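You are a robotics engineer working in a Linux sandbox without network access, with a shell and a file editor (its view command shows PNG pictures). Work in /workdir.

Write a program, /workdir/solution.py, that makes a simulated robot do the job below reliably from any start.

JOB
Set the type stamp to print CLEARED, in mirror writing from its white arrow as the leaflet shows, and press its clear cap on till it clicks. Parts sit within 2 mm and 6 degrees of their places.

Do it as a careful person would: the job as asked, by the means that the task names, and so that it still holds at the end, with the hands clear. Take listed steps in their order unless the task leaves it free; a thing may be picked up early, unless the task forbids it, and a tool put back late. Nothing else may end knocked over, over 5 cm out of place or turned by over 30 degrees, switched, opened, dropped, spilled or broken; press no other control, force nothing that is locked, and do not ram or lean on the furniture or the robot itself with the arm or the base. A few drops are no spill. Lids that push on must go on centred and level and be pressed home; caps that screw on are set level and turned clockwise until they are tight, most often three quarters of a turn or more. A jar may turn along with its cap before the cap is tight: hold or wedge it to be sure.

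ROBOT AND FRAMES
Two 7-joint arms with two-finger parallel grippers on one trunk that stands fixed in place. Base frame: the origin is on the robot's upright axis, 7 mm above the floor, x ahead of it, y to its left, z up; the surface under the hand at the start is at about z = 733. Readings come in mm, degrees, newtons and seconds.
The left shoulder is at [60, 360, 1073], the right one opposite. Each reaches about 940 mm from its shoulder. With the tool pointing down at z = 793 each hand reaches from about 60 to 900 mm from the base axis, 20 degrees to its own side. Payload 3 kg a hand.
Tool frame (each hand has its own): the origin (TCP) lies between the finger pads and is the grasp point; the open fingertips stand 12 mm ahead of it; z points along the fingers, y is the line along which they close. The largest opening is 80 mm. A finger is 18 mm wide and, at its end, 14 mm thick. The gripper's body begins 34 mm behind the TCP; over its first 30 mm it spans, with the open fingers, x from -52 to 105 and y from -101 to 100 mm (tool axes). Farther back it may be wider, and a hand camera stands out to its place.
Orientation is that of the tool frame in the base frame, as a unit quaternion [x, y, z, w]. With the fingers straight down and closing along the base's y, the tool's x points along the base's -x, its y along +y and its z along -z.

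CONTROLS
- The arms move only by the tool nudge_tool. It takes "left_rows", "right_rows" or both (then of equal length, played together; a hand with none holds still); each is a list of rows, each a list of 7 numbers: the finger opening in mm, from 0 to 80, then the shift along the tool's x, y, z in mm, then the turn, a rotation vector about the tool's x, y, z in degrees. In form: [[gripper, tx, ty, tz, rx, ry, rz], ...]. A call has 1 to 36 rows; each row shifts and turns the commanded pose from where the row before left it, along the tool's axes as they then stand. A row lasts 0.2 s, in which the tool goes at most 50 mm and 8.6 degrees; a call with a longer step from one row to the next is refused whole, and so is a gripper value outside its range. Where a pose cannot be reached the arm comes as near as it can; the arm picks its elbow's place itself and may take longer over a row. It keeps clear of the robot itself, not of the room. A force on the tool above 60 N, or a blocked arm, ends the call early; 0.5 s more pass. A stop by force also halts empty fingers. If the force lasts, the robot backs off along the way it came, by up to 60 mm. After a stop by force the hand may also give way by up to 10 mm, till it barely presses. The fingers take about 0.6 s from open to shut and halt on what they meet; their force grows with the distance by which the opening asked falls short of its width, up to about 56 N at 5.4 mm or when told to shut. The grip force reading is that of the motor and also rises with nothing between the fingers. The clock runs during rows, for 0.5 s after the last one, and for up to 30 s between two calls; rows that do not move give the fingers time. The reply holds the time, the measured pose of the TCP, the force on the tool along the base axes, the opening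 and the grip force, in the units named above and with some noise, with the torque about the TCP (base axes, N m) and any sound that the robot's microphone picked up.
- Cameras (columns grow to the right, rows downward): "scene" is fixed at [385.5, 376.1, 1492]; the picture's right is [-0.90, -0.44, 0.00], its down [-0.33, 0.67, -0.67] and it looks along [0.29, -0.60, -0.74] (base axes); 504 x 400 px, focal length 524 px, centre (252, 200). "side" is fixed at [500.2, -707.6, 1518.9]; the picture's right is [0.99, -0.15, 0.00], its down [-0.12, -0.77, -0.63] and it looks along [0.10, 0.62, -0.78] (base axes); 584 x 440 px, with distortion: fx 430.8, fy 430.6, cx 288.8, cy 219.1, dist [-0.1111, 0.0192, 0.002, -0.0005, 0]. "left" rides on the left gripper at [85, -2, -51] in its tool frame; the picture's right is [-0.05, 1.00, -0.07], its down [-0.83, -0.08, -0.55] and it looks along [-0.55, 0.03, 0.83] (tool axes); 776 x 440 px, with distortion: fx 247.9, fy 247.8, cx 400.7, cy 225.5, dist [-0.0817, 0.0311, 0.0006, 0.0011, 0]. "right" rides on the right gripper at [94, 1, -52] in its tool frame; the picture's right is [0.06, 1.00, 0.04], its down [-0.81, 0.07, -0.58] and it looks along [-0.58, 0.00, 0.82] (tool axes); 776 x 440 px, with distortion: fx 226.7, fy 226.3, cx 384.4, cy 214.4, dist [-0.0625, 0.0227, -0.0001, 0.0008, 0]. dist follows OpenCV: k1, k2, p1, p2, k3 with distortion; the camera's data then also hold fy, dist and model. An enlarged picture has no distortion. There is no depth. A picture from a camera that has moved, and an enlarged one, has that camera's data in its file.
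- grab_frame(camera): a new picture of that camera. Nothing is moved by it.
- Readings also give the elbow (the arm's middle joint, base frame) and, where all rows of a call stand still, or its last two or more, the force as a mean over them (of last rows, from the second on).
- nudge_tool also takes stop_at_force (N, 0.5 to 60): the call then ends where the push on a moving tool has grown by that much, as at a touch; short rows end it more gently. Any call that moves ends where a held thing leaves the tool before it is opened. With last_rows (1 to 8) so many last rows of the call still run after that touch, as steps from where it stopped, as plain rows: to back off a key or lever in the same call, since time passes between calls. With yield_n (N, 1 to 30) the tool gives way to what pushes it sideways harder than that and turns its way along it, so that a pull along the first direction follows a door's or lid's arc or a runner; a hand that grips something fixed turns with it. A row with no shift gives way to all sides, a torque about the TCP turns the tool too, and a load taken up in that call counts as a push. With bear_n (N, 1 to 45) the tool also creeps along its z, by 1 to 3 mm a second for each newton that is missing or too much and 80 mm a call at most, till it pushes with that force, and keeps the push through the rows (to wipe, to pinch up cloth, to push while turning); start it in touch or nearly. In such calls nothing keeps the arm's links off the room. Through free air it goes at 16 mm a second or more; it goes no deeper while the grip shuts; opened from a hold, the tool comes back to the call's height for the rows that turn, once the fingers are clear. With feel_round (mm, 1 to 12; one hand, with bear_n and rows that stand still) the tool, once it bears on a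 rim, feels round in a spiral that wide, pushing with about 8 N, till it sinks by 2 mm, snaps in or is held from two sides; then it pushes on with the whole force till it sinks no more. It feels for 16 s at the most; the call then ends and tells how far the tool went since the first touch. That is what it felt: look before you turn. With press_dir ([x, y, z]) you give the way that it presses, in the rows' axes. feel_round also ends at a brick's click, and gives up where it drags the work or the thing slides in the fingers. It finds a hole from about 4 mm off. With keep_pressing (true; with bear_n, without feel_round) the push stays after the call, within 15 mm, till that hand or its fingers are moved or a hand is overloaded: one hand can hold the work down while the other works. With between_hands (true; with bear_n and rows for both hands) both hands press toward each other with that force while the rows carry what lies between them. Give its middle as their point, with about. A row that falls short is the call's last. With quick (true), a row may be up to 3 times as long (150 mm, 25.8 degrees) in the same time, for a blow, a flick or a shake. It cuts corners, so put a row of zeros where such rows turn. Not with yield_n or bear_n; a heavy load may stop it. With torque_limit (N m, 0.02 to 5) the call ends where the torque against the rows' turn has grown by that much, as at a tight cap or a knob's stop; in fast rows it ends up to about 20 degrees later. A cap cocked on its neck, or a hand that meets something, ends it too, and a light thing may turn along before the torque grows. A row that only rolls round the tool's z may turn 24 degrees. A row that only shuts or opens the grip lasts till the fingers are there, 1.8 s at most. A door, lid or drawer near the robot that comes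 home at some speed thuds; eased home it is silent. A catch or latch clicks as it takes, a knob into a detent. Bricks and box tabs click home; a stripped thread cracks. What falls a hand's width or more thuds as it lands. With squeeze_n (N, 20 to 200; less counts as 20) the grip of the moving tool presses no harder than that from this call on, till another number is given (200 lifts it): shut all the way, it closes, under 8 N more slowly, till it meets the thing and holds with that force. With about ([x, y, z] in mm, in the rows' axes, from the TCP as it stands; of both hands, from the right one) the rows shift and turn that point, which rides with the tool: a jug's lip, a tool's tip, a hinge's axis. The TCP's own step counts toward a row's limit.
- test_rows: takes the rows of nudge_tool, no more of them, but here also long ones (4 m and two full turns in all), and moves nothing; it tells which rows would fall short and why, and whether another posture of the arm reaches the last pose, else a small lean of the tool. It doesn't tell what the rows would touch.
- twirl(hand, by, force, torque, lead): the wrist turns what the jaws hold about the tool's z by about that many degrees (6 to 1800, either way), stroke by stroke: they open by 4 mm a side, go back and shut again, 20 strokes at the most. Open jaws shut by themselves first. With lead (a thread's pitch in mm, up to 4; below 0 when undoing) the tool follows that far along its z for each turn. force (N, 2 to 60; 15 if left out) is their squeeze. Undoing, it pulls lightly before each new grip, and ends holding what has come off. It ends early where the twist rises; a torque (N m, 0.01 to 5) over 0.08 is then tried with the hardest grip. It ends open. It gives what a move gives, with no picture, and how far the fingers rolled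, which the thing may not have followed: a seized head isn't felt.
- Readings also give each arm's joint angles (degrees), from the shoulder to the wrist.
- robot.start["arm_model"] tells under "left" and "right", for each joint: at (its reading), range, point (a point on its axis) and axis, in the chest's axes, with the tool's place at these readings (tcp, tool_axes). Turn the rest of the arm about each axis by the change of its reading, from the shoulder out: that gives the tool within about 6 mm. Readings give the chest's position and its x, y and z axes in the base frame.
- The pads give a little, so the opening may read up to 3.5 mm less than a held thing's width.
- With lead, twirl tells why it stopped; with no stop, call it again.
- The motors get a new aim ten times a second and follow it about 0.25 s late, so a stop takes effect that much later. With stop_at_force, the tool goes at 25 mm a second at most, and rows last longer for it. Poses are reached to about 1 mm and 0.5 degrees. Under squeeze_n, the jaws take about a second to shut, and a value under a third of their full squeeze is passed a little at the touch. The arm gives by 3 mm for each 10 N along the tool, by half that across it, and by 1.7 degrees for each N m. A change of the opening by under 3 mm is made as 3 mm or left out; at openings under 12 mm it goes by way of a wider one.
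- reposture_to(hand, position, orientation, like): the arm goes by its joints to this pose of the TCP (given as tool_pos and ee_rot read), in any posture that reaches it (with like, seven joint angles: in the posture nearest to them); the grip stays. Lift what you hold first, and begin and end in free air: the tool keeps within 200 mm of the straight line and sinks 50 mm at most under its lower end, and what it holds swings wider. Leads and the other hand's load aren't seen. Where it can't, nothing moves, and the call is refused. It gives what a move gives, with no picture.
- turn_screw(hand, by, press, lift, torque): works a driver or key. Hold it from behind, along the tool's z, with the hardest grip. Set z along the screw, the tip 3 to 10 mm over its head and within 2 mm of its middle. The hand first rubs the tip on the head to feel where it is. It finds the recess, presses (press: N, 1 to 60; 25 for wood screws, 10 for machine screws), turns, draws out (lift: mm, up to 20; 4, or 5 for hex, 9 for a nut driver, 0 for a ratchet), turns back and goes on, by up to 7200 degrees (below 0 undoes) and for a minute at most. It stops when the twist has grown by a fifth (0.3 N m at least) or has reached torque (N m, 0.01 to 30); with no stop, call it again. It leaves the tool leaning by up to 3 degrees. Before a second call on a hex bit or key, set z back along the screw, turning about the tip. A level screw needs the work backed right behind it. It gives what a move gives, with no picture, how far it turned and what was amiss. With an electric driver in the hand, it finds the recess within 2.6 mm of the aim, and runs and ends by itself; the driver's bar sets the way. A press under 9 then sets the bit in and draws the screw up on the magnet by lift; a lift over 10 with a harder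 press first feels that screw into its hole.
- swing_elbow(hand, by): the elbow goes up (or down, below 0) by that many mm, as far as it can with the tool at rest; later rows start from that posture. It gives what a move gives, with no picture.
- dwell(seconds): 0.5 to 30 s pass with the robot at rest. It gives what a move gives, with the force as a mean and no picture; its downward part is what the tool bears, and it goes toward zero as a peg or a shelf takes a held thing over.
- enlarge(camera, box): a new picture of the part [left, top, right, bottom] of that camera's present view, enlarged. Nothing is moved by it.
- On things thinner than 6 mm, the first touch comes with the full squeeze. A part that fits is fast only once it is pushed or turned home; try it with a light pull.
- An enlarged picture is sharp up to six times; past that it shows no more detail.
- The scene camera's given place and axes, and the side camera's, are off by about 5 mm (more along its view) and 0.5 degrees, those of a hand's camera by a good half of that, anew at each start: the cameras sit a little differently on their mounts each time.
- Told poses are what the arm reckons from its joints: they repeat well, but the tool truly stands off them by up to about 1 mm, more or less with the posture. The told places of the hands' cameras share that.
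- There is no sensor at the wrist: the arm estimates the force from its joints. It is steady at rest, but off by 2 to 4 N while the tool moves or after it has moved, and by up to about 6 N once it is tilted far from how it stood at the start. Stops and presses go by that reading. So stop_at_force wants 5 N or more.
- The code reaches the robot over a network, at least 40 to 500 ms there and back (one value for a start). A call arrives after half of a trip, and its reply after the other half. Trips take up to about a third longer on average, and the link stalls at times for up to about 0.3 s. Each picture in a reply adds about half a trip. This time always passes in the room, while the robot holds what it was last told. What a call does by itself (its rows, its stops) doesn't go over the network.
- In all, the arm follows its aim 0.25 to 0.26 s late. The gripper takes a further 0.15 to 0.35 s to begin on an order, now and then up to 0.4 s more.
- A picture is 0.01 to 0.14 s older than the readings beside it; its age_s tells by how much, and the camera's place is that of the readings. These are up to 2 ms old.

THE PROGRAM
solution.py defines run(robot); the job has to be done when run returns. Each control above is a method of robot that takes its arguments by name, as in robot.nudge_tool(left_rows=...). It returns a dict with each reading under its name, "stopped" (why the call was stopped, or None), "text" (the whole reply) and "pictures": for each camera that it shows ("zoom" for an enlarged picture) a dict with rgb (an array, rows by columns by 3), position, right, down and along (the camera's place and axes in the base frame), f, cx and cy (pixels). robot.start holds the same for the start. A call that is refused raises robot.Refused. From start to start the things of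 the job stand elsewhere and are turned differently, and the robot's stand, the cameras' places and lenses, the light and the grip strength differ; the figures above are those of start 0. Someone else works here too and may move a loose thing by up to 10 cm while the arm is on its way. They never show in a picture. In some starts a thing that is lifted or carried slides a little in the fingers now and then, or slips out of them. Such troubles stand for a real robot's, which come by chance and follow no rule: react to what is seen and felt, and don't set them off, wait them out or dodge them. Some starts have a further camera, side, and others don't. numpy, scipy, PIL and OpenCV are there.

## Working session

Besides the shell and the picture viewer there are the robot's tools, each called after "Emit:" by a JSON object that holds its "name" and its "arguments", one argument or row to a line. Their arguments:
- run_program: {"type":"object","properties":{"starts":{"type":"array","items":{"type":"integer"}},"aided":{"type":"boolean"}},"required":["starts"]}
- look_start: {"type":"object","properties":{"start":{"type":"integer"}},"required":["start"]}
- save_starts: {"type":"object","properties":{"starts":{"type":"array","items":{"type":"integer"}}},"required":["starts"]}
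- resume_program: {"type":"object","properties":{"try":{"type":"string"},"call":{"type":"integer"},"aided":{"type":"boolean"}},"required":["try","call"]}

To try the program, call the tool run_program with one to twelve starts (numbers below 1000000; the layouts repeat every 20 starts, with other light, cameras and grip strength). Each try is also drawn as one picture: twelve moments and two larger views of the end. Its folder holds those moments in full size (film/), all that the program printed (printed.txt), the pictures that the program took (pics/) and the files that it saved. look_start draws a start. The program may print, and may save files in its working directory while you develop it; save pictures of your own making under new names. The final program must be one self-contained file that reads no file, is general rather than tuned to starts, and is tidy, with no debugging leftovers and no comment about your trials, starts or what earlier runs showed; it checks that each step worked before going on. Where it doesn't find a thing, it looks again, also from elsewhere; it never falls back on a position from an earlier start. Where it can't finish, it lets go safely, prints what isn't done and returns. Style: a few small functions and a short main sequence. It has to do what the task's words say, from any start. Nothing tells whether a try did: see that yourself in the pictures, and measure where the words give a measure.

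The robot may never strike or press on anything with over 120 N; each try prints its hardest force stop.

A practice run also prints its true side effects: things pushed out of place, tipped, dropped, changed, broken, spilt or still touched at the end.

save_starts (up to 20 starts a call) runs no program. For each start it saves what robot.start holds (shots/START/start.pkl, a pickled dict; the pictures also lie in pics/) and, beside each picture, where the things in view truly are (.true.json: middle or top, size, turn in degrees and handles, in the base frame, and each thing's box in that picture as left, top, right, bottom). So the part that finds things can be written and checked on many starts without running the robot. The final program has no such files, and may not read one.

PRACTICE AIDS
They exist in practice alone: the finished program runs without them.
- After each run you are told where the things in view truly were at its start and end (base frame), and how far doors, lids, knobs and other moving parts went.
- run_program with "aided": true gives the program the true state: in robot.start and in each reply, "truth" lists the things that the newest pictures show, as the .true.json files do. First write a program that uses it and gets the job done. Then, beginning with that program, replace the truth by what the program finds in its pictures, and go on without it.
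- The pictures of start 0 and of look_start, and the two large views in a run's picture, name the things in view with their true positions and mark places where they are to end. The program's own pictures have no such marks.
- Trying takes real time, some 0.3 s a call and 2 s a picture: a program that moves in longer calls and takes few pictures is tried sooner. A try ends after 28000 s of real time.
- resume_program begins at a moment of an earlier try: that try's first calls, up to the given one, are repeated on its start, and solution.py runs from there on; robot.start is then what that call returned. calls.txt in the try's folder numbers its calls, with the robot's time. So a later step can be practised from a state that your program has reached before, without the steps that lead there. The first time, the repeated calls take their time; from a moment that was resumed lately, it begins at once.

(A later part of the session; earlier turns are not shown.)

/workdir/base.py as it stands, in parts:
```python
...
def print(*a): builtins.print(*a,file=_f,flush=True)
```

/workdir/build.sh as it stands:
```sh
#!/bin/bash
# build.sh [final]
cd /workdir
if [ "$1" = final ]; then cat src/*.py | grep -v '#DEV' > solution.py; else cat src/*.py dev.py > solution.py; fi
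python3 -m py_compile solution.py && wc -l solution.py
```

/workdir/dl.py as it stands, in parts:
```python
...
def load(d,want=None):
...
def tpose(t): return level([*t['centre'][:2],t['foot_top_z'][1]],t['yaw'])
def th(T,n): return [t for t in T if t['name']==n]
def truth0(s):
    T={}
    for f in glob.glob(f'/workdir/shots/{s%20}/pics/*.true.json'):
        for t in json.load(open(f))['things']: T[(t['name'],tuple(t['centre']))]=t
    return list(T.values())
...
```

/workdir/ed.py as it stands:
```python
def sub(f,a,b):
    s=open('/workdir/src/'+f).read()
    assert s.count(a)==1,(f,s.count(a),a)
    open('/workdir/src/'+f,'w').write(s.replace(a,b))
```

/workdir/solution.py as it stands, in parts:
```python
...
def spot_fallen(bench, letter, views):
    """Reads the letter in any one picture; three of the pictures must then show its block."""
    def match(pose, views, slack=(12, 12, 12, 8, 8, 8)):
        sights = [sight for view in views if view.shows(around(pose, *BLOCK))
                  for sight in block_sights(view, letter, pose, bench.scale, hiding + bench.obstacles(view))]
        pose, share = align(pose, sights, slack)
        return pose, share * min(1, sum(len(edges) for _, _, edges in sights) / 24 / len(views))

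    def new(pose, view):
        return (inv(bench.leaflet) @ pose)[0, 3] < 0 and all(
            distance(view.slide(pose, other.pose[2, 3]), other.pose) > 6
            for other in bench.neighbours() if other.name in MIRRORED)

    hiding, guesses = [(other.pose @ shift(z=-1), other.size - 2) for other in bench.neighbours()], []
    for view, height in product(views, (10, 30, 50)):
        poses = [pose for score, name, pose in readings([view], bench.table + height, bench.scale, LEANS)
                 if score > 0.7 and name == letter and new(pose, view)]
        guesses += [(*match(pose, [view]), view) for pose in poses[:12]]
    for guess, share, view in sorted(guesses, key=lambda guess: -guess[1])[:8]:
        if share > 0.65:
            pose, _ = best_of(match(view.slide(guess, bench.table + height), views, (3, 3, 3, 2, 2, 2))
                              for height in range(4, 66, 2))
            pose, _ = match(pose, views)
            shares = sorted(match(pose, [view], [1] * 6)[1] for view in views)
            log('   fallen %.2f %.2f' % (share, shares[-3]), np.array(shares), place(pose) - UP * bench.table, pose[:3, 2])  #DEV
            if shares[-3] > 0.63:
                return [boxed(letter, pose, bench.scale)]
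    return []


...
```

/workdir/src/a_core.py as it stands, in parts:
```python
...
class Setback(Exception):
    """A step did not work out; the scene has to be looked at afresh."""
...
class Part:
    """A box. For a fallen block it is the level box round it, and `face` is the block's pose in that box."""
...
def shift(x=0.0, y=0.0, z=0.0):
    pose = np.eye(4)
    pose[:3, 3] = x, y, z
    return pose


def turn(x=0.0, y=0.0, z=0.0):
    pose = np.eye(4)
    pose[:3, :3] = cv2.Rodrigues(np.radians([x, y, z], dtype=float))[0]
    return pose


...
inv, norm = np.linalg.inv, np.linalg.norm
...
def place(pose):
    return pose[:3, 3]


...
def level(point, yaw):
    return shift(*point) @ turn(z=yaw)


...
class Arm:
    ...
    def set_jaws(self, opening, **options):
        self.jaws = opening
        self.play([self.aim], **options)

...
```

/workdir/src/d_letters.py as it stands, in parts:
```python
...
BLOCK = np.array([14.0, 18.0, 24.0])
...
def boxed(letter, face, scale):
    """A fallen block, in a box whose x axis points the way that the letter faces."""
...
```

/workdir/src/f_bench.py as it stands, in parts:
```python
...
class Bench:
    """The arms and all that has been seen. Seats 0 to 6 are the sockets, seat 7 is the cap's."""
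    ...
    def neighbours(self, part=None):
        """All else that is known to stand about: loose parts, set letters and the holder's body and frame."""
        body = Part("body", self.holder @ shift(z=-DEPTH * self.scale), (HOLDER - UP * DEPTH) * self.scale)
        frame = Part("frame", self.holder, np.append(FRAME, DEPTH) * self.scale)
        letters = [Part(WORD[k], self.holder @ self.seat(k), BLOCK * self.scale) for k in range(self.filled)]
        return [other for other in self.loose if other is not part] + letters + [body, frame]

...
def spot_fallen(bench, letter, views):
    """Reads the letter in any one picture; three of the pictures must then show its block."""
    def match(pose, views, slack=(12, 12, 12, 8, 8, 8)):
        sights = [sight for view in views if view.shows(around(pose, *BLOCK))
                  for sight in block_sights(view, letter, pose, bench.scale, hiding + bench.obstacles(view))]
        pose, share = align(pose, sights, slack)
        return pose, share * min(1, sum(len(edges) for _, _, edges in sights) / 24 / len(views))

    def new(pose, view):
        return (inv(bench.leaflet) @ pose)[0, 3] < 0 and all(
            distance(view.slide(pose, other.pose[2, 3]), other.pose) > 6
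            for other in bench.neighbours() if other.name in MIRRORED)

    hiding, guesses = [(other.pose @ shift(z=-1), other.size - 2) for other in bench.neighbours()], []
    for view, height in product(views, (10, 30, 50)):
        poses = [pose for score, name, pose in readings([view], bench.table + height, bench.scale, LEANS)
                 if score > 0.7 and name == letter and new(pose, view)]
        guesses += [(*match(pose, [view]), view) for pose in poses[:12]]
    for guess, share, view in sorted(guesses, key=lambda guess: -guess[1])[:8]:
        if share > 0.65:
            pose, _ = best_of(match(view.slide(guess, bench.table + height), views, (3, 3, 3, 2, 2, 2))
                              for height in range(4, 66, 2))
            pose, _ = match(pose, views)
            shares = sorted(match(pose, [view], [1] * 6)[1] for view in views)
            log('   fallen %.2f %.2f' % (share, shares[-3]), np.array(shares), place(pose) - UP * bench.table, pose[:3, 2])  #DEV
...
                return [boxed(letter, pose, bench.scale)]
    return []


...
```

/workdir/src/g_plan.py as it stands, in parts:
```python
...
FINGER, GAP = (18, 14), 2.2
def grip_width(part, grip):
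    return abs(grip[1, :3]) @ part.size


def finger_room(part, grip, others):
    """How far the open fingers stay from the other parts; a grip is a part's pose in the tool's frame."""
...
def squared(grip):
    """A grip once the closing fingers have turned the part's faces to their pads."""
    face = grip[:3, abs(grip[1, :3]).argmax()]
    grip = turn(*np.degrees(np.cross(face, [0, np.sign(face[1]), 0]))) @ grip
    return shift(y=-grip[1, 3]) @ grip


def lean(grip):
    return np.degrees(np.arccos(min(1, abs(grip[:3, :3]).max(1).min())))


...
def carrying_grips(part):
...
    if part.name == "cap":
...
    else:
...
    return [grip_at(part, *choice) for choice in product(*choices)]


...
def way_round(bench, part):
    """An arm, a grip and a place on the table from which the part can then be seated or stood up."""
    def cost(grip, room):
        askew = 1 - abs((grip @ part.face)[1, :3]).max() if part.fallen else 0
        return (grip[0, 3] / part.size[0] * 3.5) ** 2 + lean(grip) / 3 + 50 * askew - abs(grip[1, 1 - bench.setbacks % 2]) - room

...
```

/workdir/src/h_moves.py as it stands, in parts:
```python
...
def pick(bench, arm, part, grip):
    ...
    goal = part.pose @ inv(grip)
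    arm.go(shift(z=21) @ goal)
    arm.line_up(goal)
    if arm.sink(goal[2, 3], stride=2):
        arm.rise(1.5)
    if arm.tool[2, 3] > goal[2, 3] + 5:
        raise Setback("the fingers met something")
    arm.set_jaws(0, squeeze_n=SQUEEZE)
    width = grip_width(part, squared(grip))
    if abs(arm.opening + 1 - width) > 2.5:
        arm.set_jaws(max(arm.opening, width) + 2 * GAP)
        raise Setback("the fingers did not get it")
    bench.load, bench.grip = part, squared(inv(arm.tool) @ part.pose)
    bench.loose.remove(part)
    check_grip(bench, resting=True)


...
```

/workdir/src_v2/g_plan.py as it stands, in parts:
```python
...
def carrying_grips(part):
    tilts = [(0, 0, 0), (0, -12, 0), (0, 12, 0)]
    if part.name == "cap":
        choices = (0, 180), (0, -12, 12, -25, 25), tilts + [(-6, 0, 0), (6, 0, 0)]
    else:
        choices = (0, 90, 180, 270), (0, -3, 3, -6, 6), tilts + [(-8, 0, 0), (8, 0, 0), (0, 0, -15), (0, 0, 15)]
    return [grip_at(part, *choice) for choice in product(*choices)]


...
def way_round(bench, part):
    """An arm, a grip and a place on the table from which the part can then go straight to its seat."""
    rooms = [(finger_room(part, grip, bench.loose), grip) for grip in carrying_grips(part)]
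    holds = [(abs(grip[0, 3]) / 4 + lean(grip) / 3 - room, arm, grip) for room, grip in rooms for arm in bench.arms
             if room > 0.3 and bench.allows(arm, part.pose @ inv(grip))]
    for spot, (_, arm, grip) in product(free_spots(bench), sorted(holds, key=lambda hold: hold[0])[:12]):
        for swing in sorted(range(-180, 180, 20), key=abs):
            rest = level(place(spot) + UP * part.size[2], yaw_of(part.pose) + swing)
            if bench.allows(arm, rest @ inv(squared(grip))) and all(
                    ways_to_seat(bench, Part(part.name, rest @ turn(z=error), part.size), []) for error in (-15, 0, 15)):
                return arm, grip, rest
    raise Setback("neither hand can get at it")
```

```bash
cd /workdir && python3 - <<'E'
from ed import sub
sub('g_plan.py','''    tilts = [(0, 0, 0), (0, -12, 0), (0, 12, 0)]
    if part.name == "cap":
        choices = (0, 180), (0, -12, 12, -25, 25), tilts + [(-6, 0, 0), (6, 0, 0)]
    else:
        choices = (0, 90, 180, 270), (0, -3, 3, -6, 6), tilts + [(-8, 0, 0), (8, 0, 0), (0, 0, -15), (0, 0, 15)]
''','''    leans = [(0, tilt, 0) for tilt in (0, -12, 12, -22)] + [(-8, 0, 0), (8, 0, 0)]
    twists = [(0, tilt, twist) for tilt in (0, -12) for twist in (-15, 15, -27, 27)]
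    if part.name == "cap":
        choices = (0, 180), (0, -12, 12, -25, 25), leans
    else:
        choices = (0, 90, 180, 270), (0, -3, 3, -6, 6, -9, 9), leans + twists
''')
sub('g_plan.py','abs(grip[0, 3]) / 4 + lean(grip) / 3','(grip[0, 3] / part.size[0] * 3.5) ** 2 + lean(grip) / 3')
sub('f_bench.py','if shares[-3] > 0.63:','if shares[-3] > 0.63 and shares[-1] > 0.75:')
E
cat > t18.py <<'E'
exec(open('/workdir/t8.py').read().split('for s in range(20)')[0])
for s,mk in ((10,lambda b:Part('L',level([649,154,767.5],8),BLOCK*b.scale)),(15,lambda b:boxed('R',level([738.15,-15.24,b.table+9.9],-35.3)@turn(y=90)@turn(z=90),b.scale)),(12,lambda b:boxed('L',level([650,250,758],17)@shift(12)@turn(y=90),b.scale)),(19,lambda b:boxed('L',level([759,-48,737],89)@shift(12)@turn(y=90),b.scale))):
    T=truth0(s);b=Bench(types.SimpleNamespace(start=pickle.load(open(f'shots/{s}/start.pkl','rb'))))
    h=th(T,'stamp holder')[0];b.holder=tpose(h);b.scale=h['size'][0]/152;t=th(T,'type stamp leaflet')
    b.leaflet=level([*t[0]['centre'][:2],b.table],t[0]['yaw']+90)@shift(-96) if t else pickle.load(open(f'runs/018_start{s}/bench.pkl','rb'))['leaflet']
    part=mk(b);b.loose=[Part(t['name'][7].upper(),tpose(t),BLOCK*b.scale) for t in T if t['name'].startswith('letter') and t['name'][7].upper() not in 'C'+part.name]+[part];t0=time.time()
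    try: a,g,r=way_round(b,part);print(s,a.name,place(g),lean(g),finger_room(part,g,b.neighbours(part)),time.time()-t0)
    except Setback: print(s,'FAIL(leaf %.0f, room %.1f)'%((inv(b.leaflet)@part.pose)[0,3],max(finger_room(part,g,b.neighbours(part)) for g in carrying_grips(part))))
E
(timeout 500 python3 t8.py > /tmp/t8b.txt &  timeout 500 python3 t18.py; wait); diff <(sed 's/ [0-9.]*s$//' /tmp/t8.txt) <(sed 's/ [0-9.]*s$//' /tmp/t8b.txt); ./build.sh
```

```text
10 right [ 5.35 -2.72  1.  ] 26.999999999999996 4.0 0.383211612701416
15 right [-2.41 -1.3   1.58] 29.54657340538829 4.0 0.1713247299194336
12 left [ 0.   -0.    3.55] 0.0 4.0 0.15828323364257812
19 right [ 0. -0.  3.] 0.0 4.0 0.1667931079864502
1327 solution.py
```

```bash
cd /workdir && python3 - <<'E'
from ed import sub
sub('h_moves.py','''    width = grip_width(part, squared(grip))
    if abs(arm.opening + 1 - width) > 2.5:
        arm.set_jaws(max(arm.opening, width) + 2 * GAP)
        raise Setback("the fingers did not get it")
    bench.load, bench.grip = part, squared(inv(arm.tool) @ part.pose)
''','''    held = inv(arm.tool) @ part.pose
    fitting = [grip for grip in (squared(held), held) if abs(arm.opening + 1 - grip_width(part, grip)) < 2.5]
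    if not fitting:
        arm.set_jaws(max(arm.opening, grip_width(part, grip)) + 2 * GAP)
        raise Setback("the fingers did not get it")
    bench.load, bench.grip = part, fitting[0]
''')
E
./build.sh
```

```text
1328 solution.py
```

Emit:
{"name": "run_program", "arguments": {
  "starts": [60,62,64,66,67,68,69,70,71,73,76,77],
  "aided": true
}}

```text
start 60: the program ran to its end; ended at 424 s after 284 calls; force stops 0; side effects: none; picture: runs/021_start60/film.png
truly, at the start (base frame, mm): stamp holder middle [625.0, -169.0, 747.0], turned -52.0 degrees; letter c block middle [577.0, 9.0, 749.0], turned 25.0 degrees; letter l block middle [628.0, 7.0, 749.0], turned -6.0 degrees; letter e block middle [631.0, 64.0, 749.0], turned -95.0 degrees; letter a block middle [658.0, 0.0, 749.0], turned -22.0 degrees; letter r block middle [597.0, 35.0, 749.0], turned 57.0 degrees; letter e block middle [702.0, 97.0, 749.0], turned 8.0 degrees; letter d block middle [599.0, 87.0, 749.0], turned 178.0 degrees; stamp cap middle [571.0, -408.0, 751.0], turned -72.0 degrees; cap tray middle [595.0, -407.0, 738.0], turned -68.0 degrees; letter p block middle [648.0, 89.0, 749.0], turned -102.0 degrees; type tray middle [636.0, 43.0, 739.0], turned -105.0 degrees; letter b block middle [683.0, 30.0, 749.0], turned -108.0 degrees; type stamp leaflet middle [828.0, -319.0, 866.0], turned -96.0 degrees
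truly, at the end (base frame, mm): stamp holder middle [626.0, -167.0, 747.0], turned -52.0 degrees; letter c block middle [656.0, -206.0, 764.0], turned -52.0 degrees; letter l block middle [646.0, -193.0, 764.0], turned -52.0 degrees; letter e block middle [636.0, -180.0, 764.0], turned -52.0 degrees; letter a block middle [626.0, -168.0, 764.0], turned -52.0 degrees; letter r block middle [616.0, -155.0, 764.0], turned -52.0 degrees; letter e block middle [606.0, -142.0, 764.0], turned -52.0 degrees; letter d block middle [596.0, -129.0, 764.0], turned -51.0 degrees; stamp cap middle [626.0, -167.0, 766.0], turned 128.0 degrees; cap tray middle [595.0, -407.0, 738.0], turned -68.0 degrees
fC; fA; fR; fE

start 62: the program ran to its end; ended at 440 s after 289 calls; force stops 0; side effects: none; picture: runs/021_start62/film.png
truly, at the start (base frame, mm): stamp holder middle [717.0, -43.0, 755.0], turned 19.0 degrees; letter c block middle [632.0, 167.0, 756.0], turned 122.0 degrees; letter l block middle [712.0, 156.0, 756.0], turned -110.0 degrees; letter e block middle [716.0, 256.0, 756.0], turned 36.0 degrees; letter a block middle [625.0, 244.0, 756.0], turned -166.0 degrees; letter r block middle [676.0, 158.0, 756.0], turned -89.0 degrees; letter e block middle [614.0, 210.0, 756.0], turned 152.0 degrees; letter d block middle [651.0, 197.0, 756.0], turned -58.0 degrees; stamp cap middle [752.0, -234.0, 759.0], turned -99.0 degrees; letter p block middle [671.0, 234.0, 756.0], turned -86.0 degrees; type tray middle [672.0, 189.0, 746.0], turned -89.0 degrees; cap tray middle [755.0, -225.0, 746.0], turned -87.0 degrees; letter b block middle [717.0, 190.0, 756.0], turned -92.0 degrees
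truly, at the end (base frame, mm): stamp holder middle [721.0, -44.0, 755.0], turned 19.0 degrees; letter c block middle [766.0, -28.0, 771.0], turned 19.0 degrees; letter l block middle [751.0, -34.0, 771.0], turned 19.0 degrees; letter e block middle [736.0, -39.0, 771.0], turned 19.0 degrees; letter a block middle [721.0, -44.0, 771.0], turned 19.0 degrees; letter r block middle [706.0, -50.0, 771.0], turned 19.0 degrees; letter e block middle [690.0, -55.0, 771.0], turned 19.0 degrees; letter d block middle [675.0, -60.0, 771.0], turned 19.0 degrees; stamp cap middle [721.0, -44.0, 773.0], turned -161.0 degrees; letter p block middle [671.0, 234.0, 756.0], turned -86.0 degrees
fL; fA; fE

start 64: the program ran to its end; ended at 662 s after 329 calls; force stops 0; side effects: none; picture: runs/021_start64/film.png
truly, at the start (base frame, mm): stamp holder middle [750.0, 66.0, 756.0], turned 79.0 degrees; letter c block middle [666.0, 265.0, 758.0], turned 60.0 degrees; letter l block middle [704.0, 254.0, 758.0], turned 80.0 degrees; letter e block middle [664.0, 216.0, 758.0], turned -127.0 degrees; letter a block middle [620.0, 212.0, 758.0], turned -61.0 degrees; letter r block middle [663.0, 305.0, 758.0], turned 148.0 degrees; letter e block middle [608.0, 275.0, 758.0], turned -171.0 degrees; letter d block middle [629.0, 244.0, 758.0], turned 162.0 degrees; stamp cap middle [772.0, -176.0, 760.0], turned 100.0 degrees; cap tray middle [771.0, -166.0, 746.0], turned -73.0 degrees; letter p block middle [627.0, 305.0, 758.0], turned -56.0 degrees; letter b block middle [690.0, 290.0, 758.0], turned -62.0 degrees; type tray middle [651.0, 266.0, 747.0], turned -59.0 degrees; type stamp leaflet middle [914.0, 186.0, 874.0], turned -68.0 degrees
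truly, at the end (base frame, mm): stamp holder middle [753.0, 63.0, 756.0], turned 79.0 degrees; letter c block middle [763.0, 114.0, 774.0], turned 78.0 degrees; letter l block middle [760.0, 97.0, 774.0], turned 78.0 degrees; letter e block middle [746.0, 29.0, 774.0], turned 78.0 degrees; letter a block middle [753.0, 63.0, 774.0], turned 78.0 degrees; letter r block middle [749.0, 46.0, 774.0], turned 78.0 degrees; letter e block middle [756.0, 80.0, 774.0], turned 78.0 degrees; letter d block middle [742.0, 11.0, 774.0], turned 78.0 degrees; stamp cap middle [753.0, 63.0, 777.0], turned -101.0 degrees; letter p block middle [627.0, 305.0, 758.0], turned -56.0 degrees; type tray middle [651.0, 266.0, 747.0], turned -59.0 degrees; letter b block middle [690.0, 290.0, 758.0], turned -62.0 degrees
fL; set_letter 2: it is no longer where it was seen @93; relay A; relay cap

start 66: the program ran to its end; ended at 409 s after 273 calls; force stops 0; side effects: none; picture: runs/021_start66/film.png
truly, at the start (base frame, mm): stamp holder middle [628.0, -147.0, 749.0], turned -15.0 degrees; letter c block middle [568.0, 61.0, 751.0], turned -11.0 degrees; letter l block middle [642.0, 160.0, 751.0], turned -48.0 degrees; letter e block middle [630.0, 67.0, 751.0], turned 83.0 degrees; letter a block middle [535.0, 162.0, 751.0], turned 24.0 degrees; letter r block middle [532.0, 120.0, 751.0], turned 49.0 degrees; letter e block middle [527.0, 61.0, 751.0], turned 83.0 degrees; letter d block middle [606.0, 100.0, 751.0], turned -179.0 degrees; stamp cap middle [608.0, -332.0, 753.0], turned 91.0 degrees; letter p block middle [608.0, 167.0, 751.0], turned -96.0 degrees; letter b block middle [650.0, 109.0, 751.0], turned -102.0 degrees; type tray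 middle [599.0, 117.0, 740.0], turned -99.0 degrees; cap tray middle [593.0, -339.0, 739.0], turned -93.0 degrees; type stamp leaflet middle [828.0, -184.0, 866.0], turned -99.0 degrees
truly, at the end (base frame, mm): stamp holder middle [628.0, -145.0, 749.0], turned -15.0 degrees; letter c block middle [680.0, -159.0, 767.0], turned -15.0 degrees; letter l block middle [663.0, -154.0, 767.0], turned -14.0 degrees; letter e block middle [646.0, -150.0, 767.0], turned -15.0 degrees; letter a block middle [628.0, -145.0, 767.0], turned -14.0 degrees; letter r block middle [611.0, -140.0, 767.0], turned -14.0 degrees; letter e block middle [593.0, -136.0, 767.0], turned -14.0 degrees; letter d block middle [576.0, -132.0, 767.0], turned -15.0 degrees; stamp cap middle [628.0, -145.0, 770.0], turned -14.0 degrees; cap tray middle [593.0, -339.0, 739.0], turned -93.0 degrees; letter p block middle [608.0, 167.0, 751.0], turned -96.0 degrees
fE; fD

start 67: the program ran to its end; ended at 442 s after 270 calls; force stops 0; side effects: none; picture: runs/021_start67/film.png
truly, at the start (base frame, mm): stamp holder middle [683.0, -17.0, 754.0], turned 43.0 degrees; letter c block middle [586.0, 197.0, 755.0], turned -41.0 degrees; letter l block middle [566.0, 232.0, 755.0], turned 91.0 degrees; letter e block middle [633.0, 200.0, 755.0], turned 112.0 degrees; letter a block middle [644.0, 143.0, 755.0], turned -53.0 degrees; letter r block middle [700.0, 159.0, 755.0], turned 6.0 degrees; letter e block middle [579.0, 141.0, 755.0], turned 124.0 degrees; letter d block middle [666.0, 231.0, 755.0], turned -124.0 degrees; stamp cap middle [747.0, -191.0, 757.0], turned 115.0 degrees; cap tray middle [739.0, -194.0, 745.0], turned -61.0 degrees; letter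 p block middle [625.0, 230.0, 755.0], turned -74.0 degrees; type tray middle [636.0, 182.0, 745.0], turned -77.0 degrees; letter b block middle [683.0, 193.0, 755.0], turned -80.0 degrees; type stamp leaflet middle [914.0, 85.0, 872.0], turned -69.0 degrees
truly, at the end (base frame, mm): stamp holder middle [684.0, -20.0, 754.0], turned 44.0 degrees; letter c block middle [721.0, 15.0, 771.0], turned 44.0 degrees; letter l block middle [709.0, 4.0, 771.0], turned 44.0 degrees; letter e block middle [660.0, -43.0, 771.0], turned 44.0 degrees; letter a block middle [684.0, -20.0, 771.0], turned 44.0 degrees; letter r block middle [672.0, -32.0, 771.0], turned 44.0 degrees; letter e block middle [696.0, -8.0, 771.0], turned 43.0 degrees; letter d block middle [648.0, -55.0, 771.0], turned 44.0 degrees; stamp cap middle [684.0, -20.0, 773.0], turned 44.0 degrees; letter p block middle [625.0, 230.0, 755.0], turned -74.0 degrees
set_letter 1: it is no longer where it was seen @69; fA; fD

start 68: the program ran to its end; ended at 546 s after 326 calls; force stops 0; side effects: none; picture: runs/021_start68/film.png
truly, at the start (base frame, mm): stamp holder middle [636.0, -1.0, 752.0], turned -179.0 degrees; letter c block middle [589.0, 214.0, 754.0], turned 19.0 degrees; letter l block middle [615.0, 172.0, 754.0], turned -129.0 degrees; letter e block middle [610.0, 263.0, 754.0], turned -13.0 degrees; letter a block middle [657.0, 150.0, 754.0], turned -44.0 degrees; letter r block middle [634.0, 212.0, 754.0], turned -97.0 degrees; letter e block middle [686.0, 178.0, 754.0], turned 166.0 degrees; letter d block middle [708.0, 254.0, 754.0], turned -99.0 degrees; stamp cap middle [663.0, -137.0, 756.0], turned -88.0 degrees; letter p block middle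 [650.0, 256.0, 754.0], turned -77.0 degrees; cap tray middle [679.0, -140.0, 743.0], turned -80.0 degrees; type tray middle [657.0, 212.0, 744.0], turned -80.0 degrees; letter b block middle [701.0, 220.0, 754.0], turned -83.0 degrees; type stamp leaflet middle [892.0, 114.0, 870.0], turned -85.0 degrees
truly, at the end (base frame, mm): stamp holder middle [641.0, -2.0, 752.0], turned -178.0 degrees; letter c block middle [589.0, -4.0, 770.0], turned -178.0 degrees; letter l block middle [606.0, -3.0, 770.0], turned -179.0 degrees; letter e block middle [623.0, -3.0, 770.0], turned -178.0 degrees; letter a block middle [641.0, -3.0, 770.0], turned -178.0 degrees; letter r block middle [658.0, -2.0, 770.0], turned -178.0 degrees; letter e block middle [675.0, -2.0, 770.0], turned -178.0 degrees; letter d block middle [693.0, -1.0, 770.0], turned -178.0 degrees; stamp cap middle [641.0, -2.0, 773.0], turned 2.0 degrees; letter p block middle [650.0, 256.0, 754.0], turned -77.0 degrees; type tray middle [657.0, 212.0, 744.0], turned -80.0 degrees
fE; set_letter 3: it is no longer where it was seen @120; relay A; fA; fR; relay D; fD

start 69: the program ran to its end; ended at 526 s after 321 calls; force stops 0; side effects: none; picture: runs/021_start69/film.png
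truly, at the start (base frame, mm): stamp holder middle [717.0, -36.0, 747.0], turned -170.0 degrees; letter c block middle [635.0, 206.0, 748.0], turned -81.0 degrees; letter l block middle [688.0, 166.0, 748.0], turned 135.0 degrees; letter e block middle [574.0, 220.0, 748.0], turned -172.0 degrees; letter a block middle [601.0, 128.0, 748.0], turned -174.0 degrees; letter r block middle [606.0, 167.0, 748.0], turned 55.0 degrees; letter e block middle [672.0, 239.0, 748.0], turned 169.0 degrees; letter d block middle [637.0, 149.0, 748.0], turned 125.0 degrees; stamp cap middle [809.0, -237.0, 750.0], turned -46.0 degrees; letter p block middle [633.0, 242.0, 748.0], turned -73.0 degrees; type tray middle [644.0, 198.0, 737.0], turned -76.0 degrees; letter b block middle [688.0, 209.0, 748.0], turned -79.0 degrees; cap tray middle [809.0, -237.0, 737.0], turned -63.0 degrees; type stamp leaflet middle [927.0, 61.0, 865.0], turned -80.0 degrees
truly, at the end (base frame, mm): stamp holder middle [719.0, -37.0, 747.0], turned -170.0 degrees; letter c block middle [668.0, -46.0, 764.0], turned -170.0 degrees; letter l block middle [685.0, -43.0, 764.0], turned -170.0 degrees; letter e block middle [702.0, -40.0, 764.0], turned -170.0 degrees; letter a block middle [718.0, -37.0, 764.0], turned -170.0 degrees; letter r block middle [735.0, -34.0, 764.0], turned -170.0 degrees; letter e block middle [753.0, -31.0, 764.0], turned -171.0 degrees; letter d block middle [770.0, -28.0, 764.0], turned -170.0 degrees; stamp cap middle [719.0, -37.0, 767.0], turned 10.0 degrees; letter p block middle [633.0, 242.0, 748.0], turned -73.0 degrees
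set_letter 2: it is no longer where it was seen @91; fA; relay R; fR; relay E

start 70: the program ran to its end; ended at 425 s after 285 calls; force stops 0; side effects: none; picture: runs/021_start70/film.png
truly, at the start (base frame, mm): stamp holder middle [676.0, -13.0, 754.0], turned -48.0 degrees; letter c block middle [696.0, 102.0, 756.0], turned 66.0 degrees; letter l block middle [624.0, 239.0, 756.0], turned 19.0 degrees; letter e block middle [722.0, 203.0, 756.0], turned 17.0 degrees; letter a block middle [657.0, 125.0, 756.0], turned 74.0 degrees; letter r block middle [608.0, 115.0, 756.0], turned -162.0 degrees; letter e block middle [629.0, 184.0, 756.0], turned 141.0 degrees; letter d block middle [677.0, 160.0, 756.0], turned 124.0 degrees; stamp cap middle [760.0, -162.0, 757.0], turned -38.0 degrees; letter p block middle [674.0, 221.0, 756.0], turned -91.0 degrees; type tray middle [670.0, 170.0, 746.0], turned -94.0 degrees; letter b block middle [721.0, 167.0, 756.0], turned -97.0 degrees; cap tray middle [768.0, -172.0, 746.0], turned -62.0 degrees
truly, at the end (base frame, mm): stamp holder middle [684.0, -19.0, 754.0], turned -49.0 degrees; letter c block middle [716.0, -55.0, 770.0], turned -49.0 degrees; letter l block middle [705.0, -43.0, 770.0], turned -49.0 degrees; letter e block middle [663.0, 6.0, 770.0], turned -49.0 degrees; letter a block middle [684.0, -19.0, 770.0], turned -49.0 degrees; letter r block middle [674.0, -7.0, 770.0], turned -49.0 degrees; letter e block middle [695.0, -31.0, 770.0], turned -49.0 degrees; letter d block middle [652.0, 17.0, 770.0], turned -49.0 degrees; stamp cap middle [684.0, -19.0, 772.0], turned 131.0 degrees; letter p block middle [674.0, 221.0, 756.0], turned -91.0 degrees
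fL; fE; fA; fE; fD

start 71: the program ran to its end; ended at 649 s after 343 calls; force stops 0; side effects: none; picture: runs/021_start71/film.png
truly, at the start (base frame, mm): stamp holder middle [615.0, 21.0, 749.0], turned 165.0 degrees; letter c block middle [668.0, 161.0, 750.0], turned -65.0 degrees; letter l block middle [669.0, 245.0, 750.0], turned -141.0 degrees; letter e block middle [642.0, 147.0, 750.0], turned 30.0 degrees; letter a block middle [636.0, 186.0, 750.0], turned 177.0 degrees; letter r block middle [596.0, 209.0, 750.0], turned -31.0 degrees; letter e block middle [585.0, 128.0, 750.0], turned 164.0 degrees; letter d block middle [564.0, 228.0, 750.0], turned 158.0 degrees; stamp cap middle [564.0, -206.0, 752.0], turned 55.0 degrees; cap tray middle [579.0, -217.0, 739.0], turned -124.0 degrees; letter p block middle [630.0, 245.0, 750.0], turned -85.0 degrees; type tray middle [632.0, 197.0, 739.0], turned -88.0 degrees; letter b block middle [680.0, 199.0, 750.0], turned -91.0 degrees; type stamp leaflet middle [876.0, -11.0, 867.0], turned -93.0 degrees
truly, at the end (base frame, mm): stamp holder middle [620.0, 20.0, 749.0], turned 165.0 degrees; letter c block middle [570.0, 33.0, 767.0], turned 166.0 degrees; letter l block middle [586.0, 29.0, 767.0], turned 165.0 degrees; letter e block middle [654.0, 11.0, 767.0], turned 165.0 degrees; letter a block middle [620.0, 20.0, 767.0], turned 166.0 degrees; letter r block middle [637.0, 16.0, 767.0], turned 165.0 degrees; letter e block middle [604.0, 24.0, 767.0], turned 166.0 degrees; letter d block middle [671.0, 7.0, 767.0], turned 165.0 degrees; stamp cap middle [620.0, 20.0, 769.0], turned 165.0 degrees; cap tray middle [579.0, -217.0, 739.0], turned -124.0 degrees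; letter p block middle [630.0, 245.0, 750.0], turned -85.0 degrees; type tray middle [632.0, 197.0, 739.0], turned -88.0 degrees
relay C; fC; relay A; set_letter 4: it is no longer where it was seen @182; fE; rim E; fE; rim E; fE; fcap

start 73: the program ran to its end; ended at 594 s after 340 calls; force stops 0; side effects: none; picture: runs/021_start73/film.png
truly, at the start (base frame, mm): stamp holder middle [566.0, 54.0, 754.0], turned 146.0 degrees; letter c block middle [599.0, 248.0, 755.0], turned 145.0 degrees; letter l block middle [648.0, 193.0, 755.0], turned 13.0 degrees; letter e block middle [548.0, 306.0, 755.0], turned -78.0 degrees; letter a block middle [551.0, 249.0, 755.0], turned -16.0 degrees; letter r block middle [603.0, 180.0, 755.0], turned 25.0 degrees; letter e block middle [537.0, 194.0, 755.0], turned -79.0 degrees; letter d block middle [669.0, 254.0, 755.0], turned 116.0 degrees; stamp cap middle [555.0, -146.0, 758.0], turned 105.0 degrees; letter p block middle [610.0, 280.0, 755.0], turned -97.0 degrees; type tray middle [603.0, 234.0, 744.0], turned -100.0 degrees; letter b block middle [648.0, 226.0, 755.0], turned -103.0 degrees; cap tray middle [566.0, -129.0, 744.0], turned -88.0 degrees; type stamp leaflet middle [807.0, -6.0, 871.0], turned -93.0 degrees
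truly, at the end (base frame, mm): stamp holder middle [566.0, 55.0, 754.0], turned 146.0 degrees; letter c block middle [521.0, 84.0, 772.0], turned 146.0 degrees; letter l block middle [536.0, 74.0, 772.0], turned 146.0 degrees; letter e block middle [595.0, 34.0, 772.0], turned 146.0 degrees; letter a block middle [566.0, 55.0, 772.0], turned 146.0 degrees; letter r block middle [580.0, 45.0, 772.0], turned 146.0 degrees; letter e block middle [551.0, 65.0, 772.0], turned 146.0 degrees; letter d block middle [610.0, 25.0, 772.0], turned 146.0 degrees; stamp cap middle [566.0, 55.0, 774.0], turned 146.0 degrees; letter p block middle [610.0, 280.0, 755.0], turned -97.0 degrees; type tray middle [603.0, 234.0, 744.0], turned -100.0 degrees; letter b block middle [648.0, 226.0, 755.0], turned -103.0 degrees; cap tray middle [566.0, -129.0, 744.0], turned -88.0 degrees
relay C; relay L; relay D

start 76: the program ran to its end; ended at 708 s after 453 calls; force stops 0; side effects: none; picture: runs/021_start76/film.png
truly, at the start (base frame, mm): stamp holder middle [659.0, -49.0, 749.0], turned -145.0 degrees; letter c block middle [769.0, 120.0, 750.0], turned -26.0 degrees; letter l block middle [705.0, 236.0, 750.0], turned -48.0 degrees; letter e block middle [680.0, 120.0, 750.0], turned -23.0 degrees; letter a block middle [736.0, 156.0, 750.0], turned 116.0 degrees; letter r block middle [735.0, 113.0, 750.0], turned -158.0 degrees; letter e block middle [798.0, 189.0, 750.0], turned -147.0 degrees; letter d block middle [671.0, 182.0, 750.0], turned -46.0 degrees; stamp cap middle [659.0, -306.0, 753.0], turned 84.0 degrees; cap tray middle [659.0, -306.0, 739.0], turned -104.0 degrees; letter p block middle [745.0, 209.0, 750.0], turned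 -103.0 degrees; type tray middle [733.0, 165.0, 739.0], turned -106.0 degrees; letter b block middle [776.0, 153.0, 750.0], turned -109.0 degrees; type stamp leaflet middle [884.0, -104.0, 866.0], turned -104.0 degrees
truly, at the end (base frame, mm): stamp holder middle [661.0, -48.0, 749.0], turned -144.0 degrees; letter c block middle [617.0, -79.0, 768.0], turned -144.0 degrees; letter l block middle [632.0, -69.0, 768.0], turned -144.0 degrees; letter e block middle [646.0, -59.0, 768.0], turned -144.0 degrees; letter a block middle [661.0, -48.0, 768.0], turned -144.0 degrees; letter r block middle [676.0, -37.0, 768.0], turned -144.0 degrees; letter e block middle [690.0, -26.0, 768.0], turned -144.0 degrees; letter d block middle [705.0, -16.0, 768.0], turned -144.0 degrees; stamp cap middle [661.0, -48.0, 770.0], turned -144.0 degrees; cap tray middle [659.0, -306.0, 739.0], turned -104.0 degrees
relay C; set_letter 0: the fingers met something @48; relay C; set_letter 0: the fingers met something @69; relay C; fR; relay E; set_letter 5: the hand was stopped on its way @245; fetch E; stand E; fE; fcap; rim cap; fcap; rim cap

start 77: the program ran to its end; ended at 525 s after 303 calls; force stops 0; side effects: none; picture: runs/021_start77/film.png
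truly, at the start (base frame, mm): stamp holder middle [601.0, -17.0, 763.0], turned 36.0 degrees; letter c block middle [655.0, 259.0, 765.0], turned -161.0 degrees; letter l block middle [566.0, 237.0, 765.0], turned -93.0 degrees; letter e block middle [650.0, 197.0, 765.0], turned -88.0 degrees; letter a block middle [574.0, 182.0, 765.0], turned 124.0 degrees; letter r block middle [540.0, 208.0, 765.0], turned -91.0 degrees; letter e block middle [598.0, 237.0, 765.0], turned -88.0 degrees; letter d block middle [611.0, 197.0, 765.0], turned 102.0 degrees; stamp cap middle [652.0, -221.0, 767.0], turned 95.0 degrees; letter p block middle [599.0, 269.0, 765.0], turned -77.0 degrees; cap tray middle [672.0, -220.0, 754.0], turned -82.0 degrees; type tray middle [608.0, 218.0, 754.0], turned -80.0 degrees; letter b block middle [659.0, 227.0, 765.0], turned -83.0 degrees; type stamp leaflet middle [876.0, 80.0, 881.0], turned -75.0 degrees
truly, at the end (base frame, mm): stamp holder middle [604.0, -17.0, 763.0], turned 37.0 degrees; letter c block middle [644.0, 13.0, 781.0], turned 36.0 degrees; letter l block middle [631.0, 3.0, 781.0], turned 37.0 degrees; letter e block middle [577.0, -37.0, 781.0], turned 37.0 degrees; letter a block middle [604.0, -18.0, 781.0], turned 37.0 degrees; letter r block middle [590.0, -28.0, 781.0], turned 37.0 degrees; letter e block middle [617.0, -7.0, 781.0], turned 37.0 degrees; letter d block middle [563.0, -48.0, 781.0], turned 37.0 degrees; stamp cap middle [604.0, -17.0, 783.0], turned 36.0 degrees; letter p block middle [599.0, 269.0, 765.0], turned -77.0 degrees; type tray middle [608.0, 218.0, 754.0], turned -80.0 degrees; letter b block middle [659.0, 227.0, 765.0], turned -83.0 degrees; cap tray middle [672.0, -220.0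, 754.0], turned -82.0 degrees
relay C; set_letter 0: it is no longer where it was seen @43; fC; relay L; fE; fR
```

```bash
cd /workdir && ls && cat build.sh && wc -l src/*.py
```

```text
__pycache__
a1.py
a2.py
a3.py
a4.py
a5.py
a6.py
base.py
build.sh
cal.pkl
calls.py
dev.py
dl.py
drop.py
drop2.py
e1.py
e2.py
e3.py
e4.py
e5.py
e6.py
e7.py
e8.py
e9.py
ed.py
fallen.pkl
lo.sh
mont.py
over.pkl
pics
runs
shots
solution.py
src
src_v1
src_v2
st.py
start0
t1.py
t10.py
t11.py
t12.py
t13.py
t14.py
t15.py
t16.py
t17.py
t18.py
t2.py
t3.py
t4.py
t5.py
t6.py
t7.py
t8.py
t9.py
tab.py
vis0.py
#!/bin/bash
# build.sh [final]
cd /workdir
if [ "$1" = final ]; then cat src/*.py | grep -v '#DEV' > solution.py; else cat src/*.py dev.py > solution.py; fi
python3 -m py_compile solution.py && wc -l solution.py
  270 src/a_core.py
   98 src/b_fit.py
   91 src/c_holder.py
  131 src/d_letters.py
   48 src/e_cap.py
  250 src/f_bench.py
  113 src/g_plan.py
  285 src/h_moves.py
 1286 total
```

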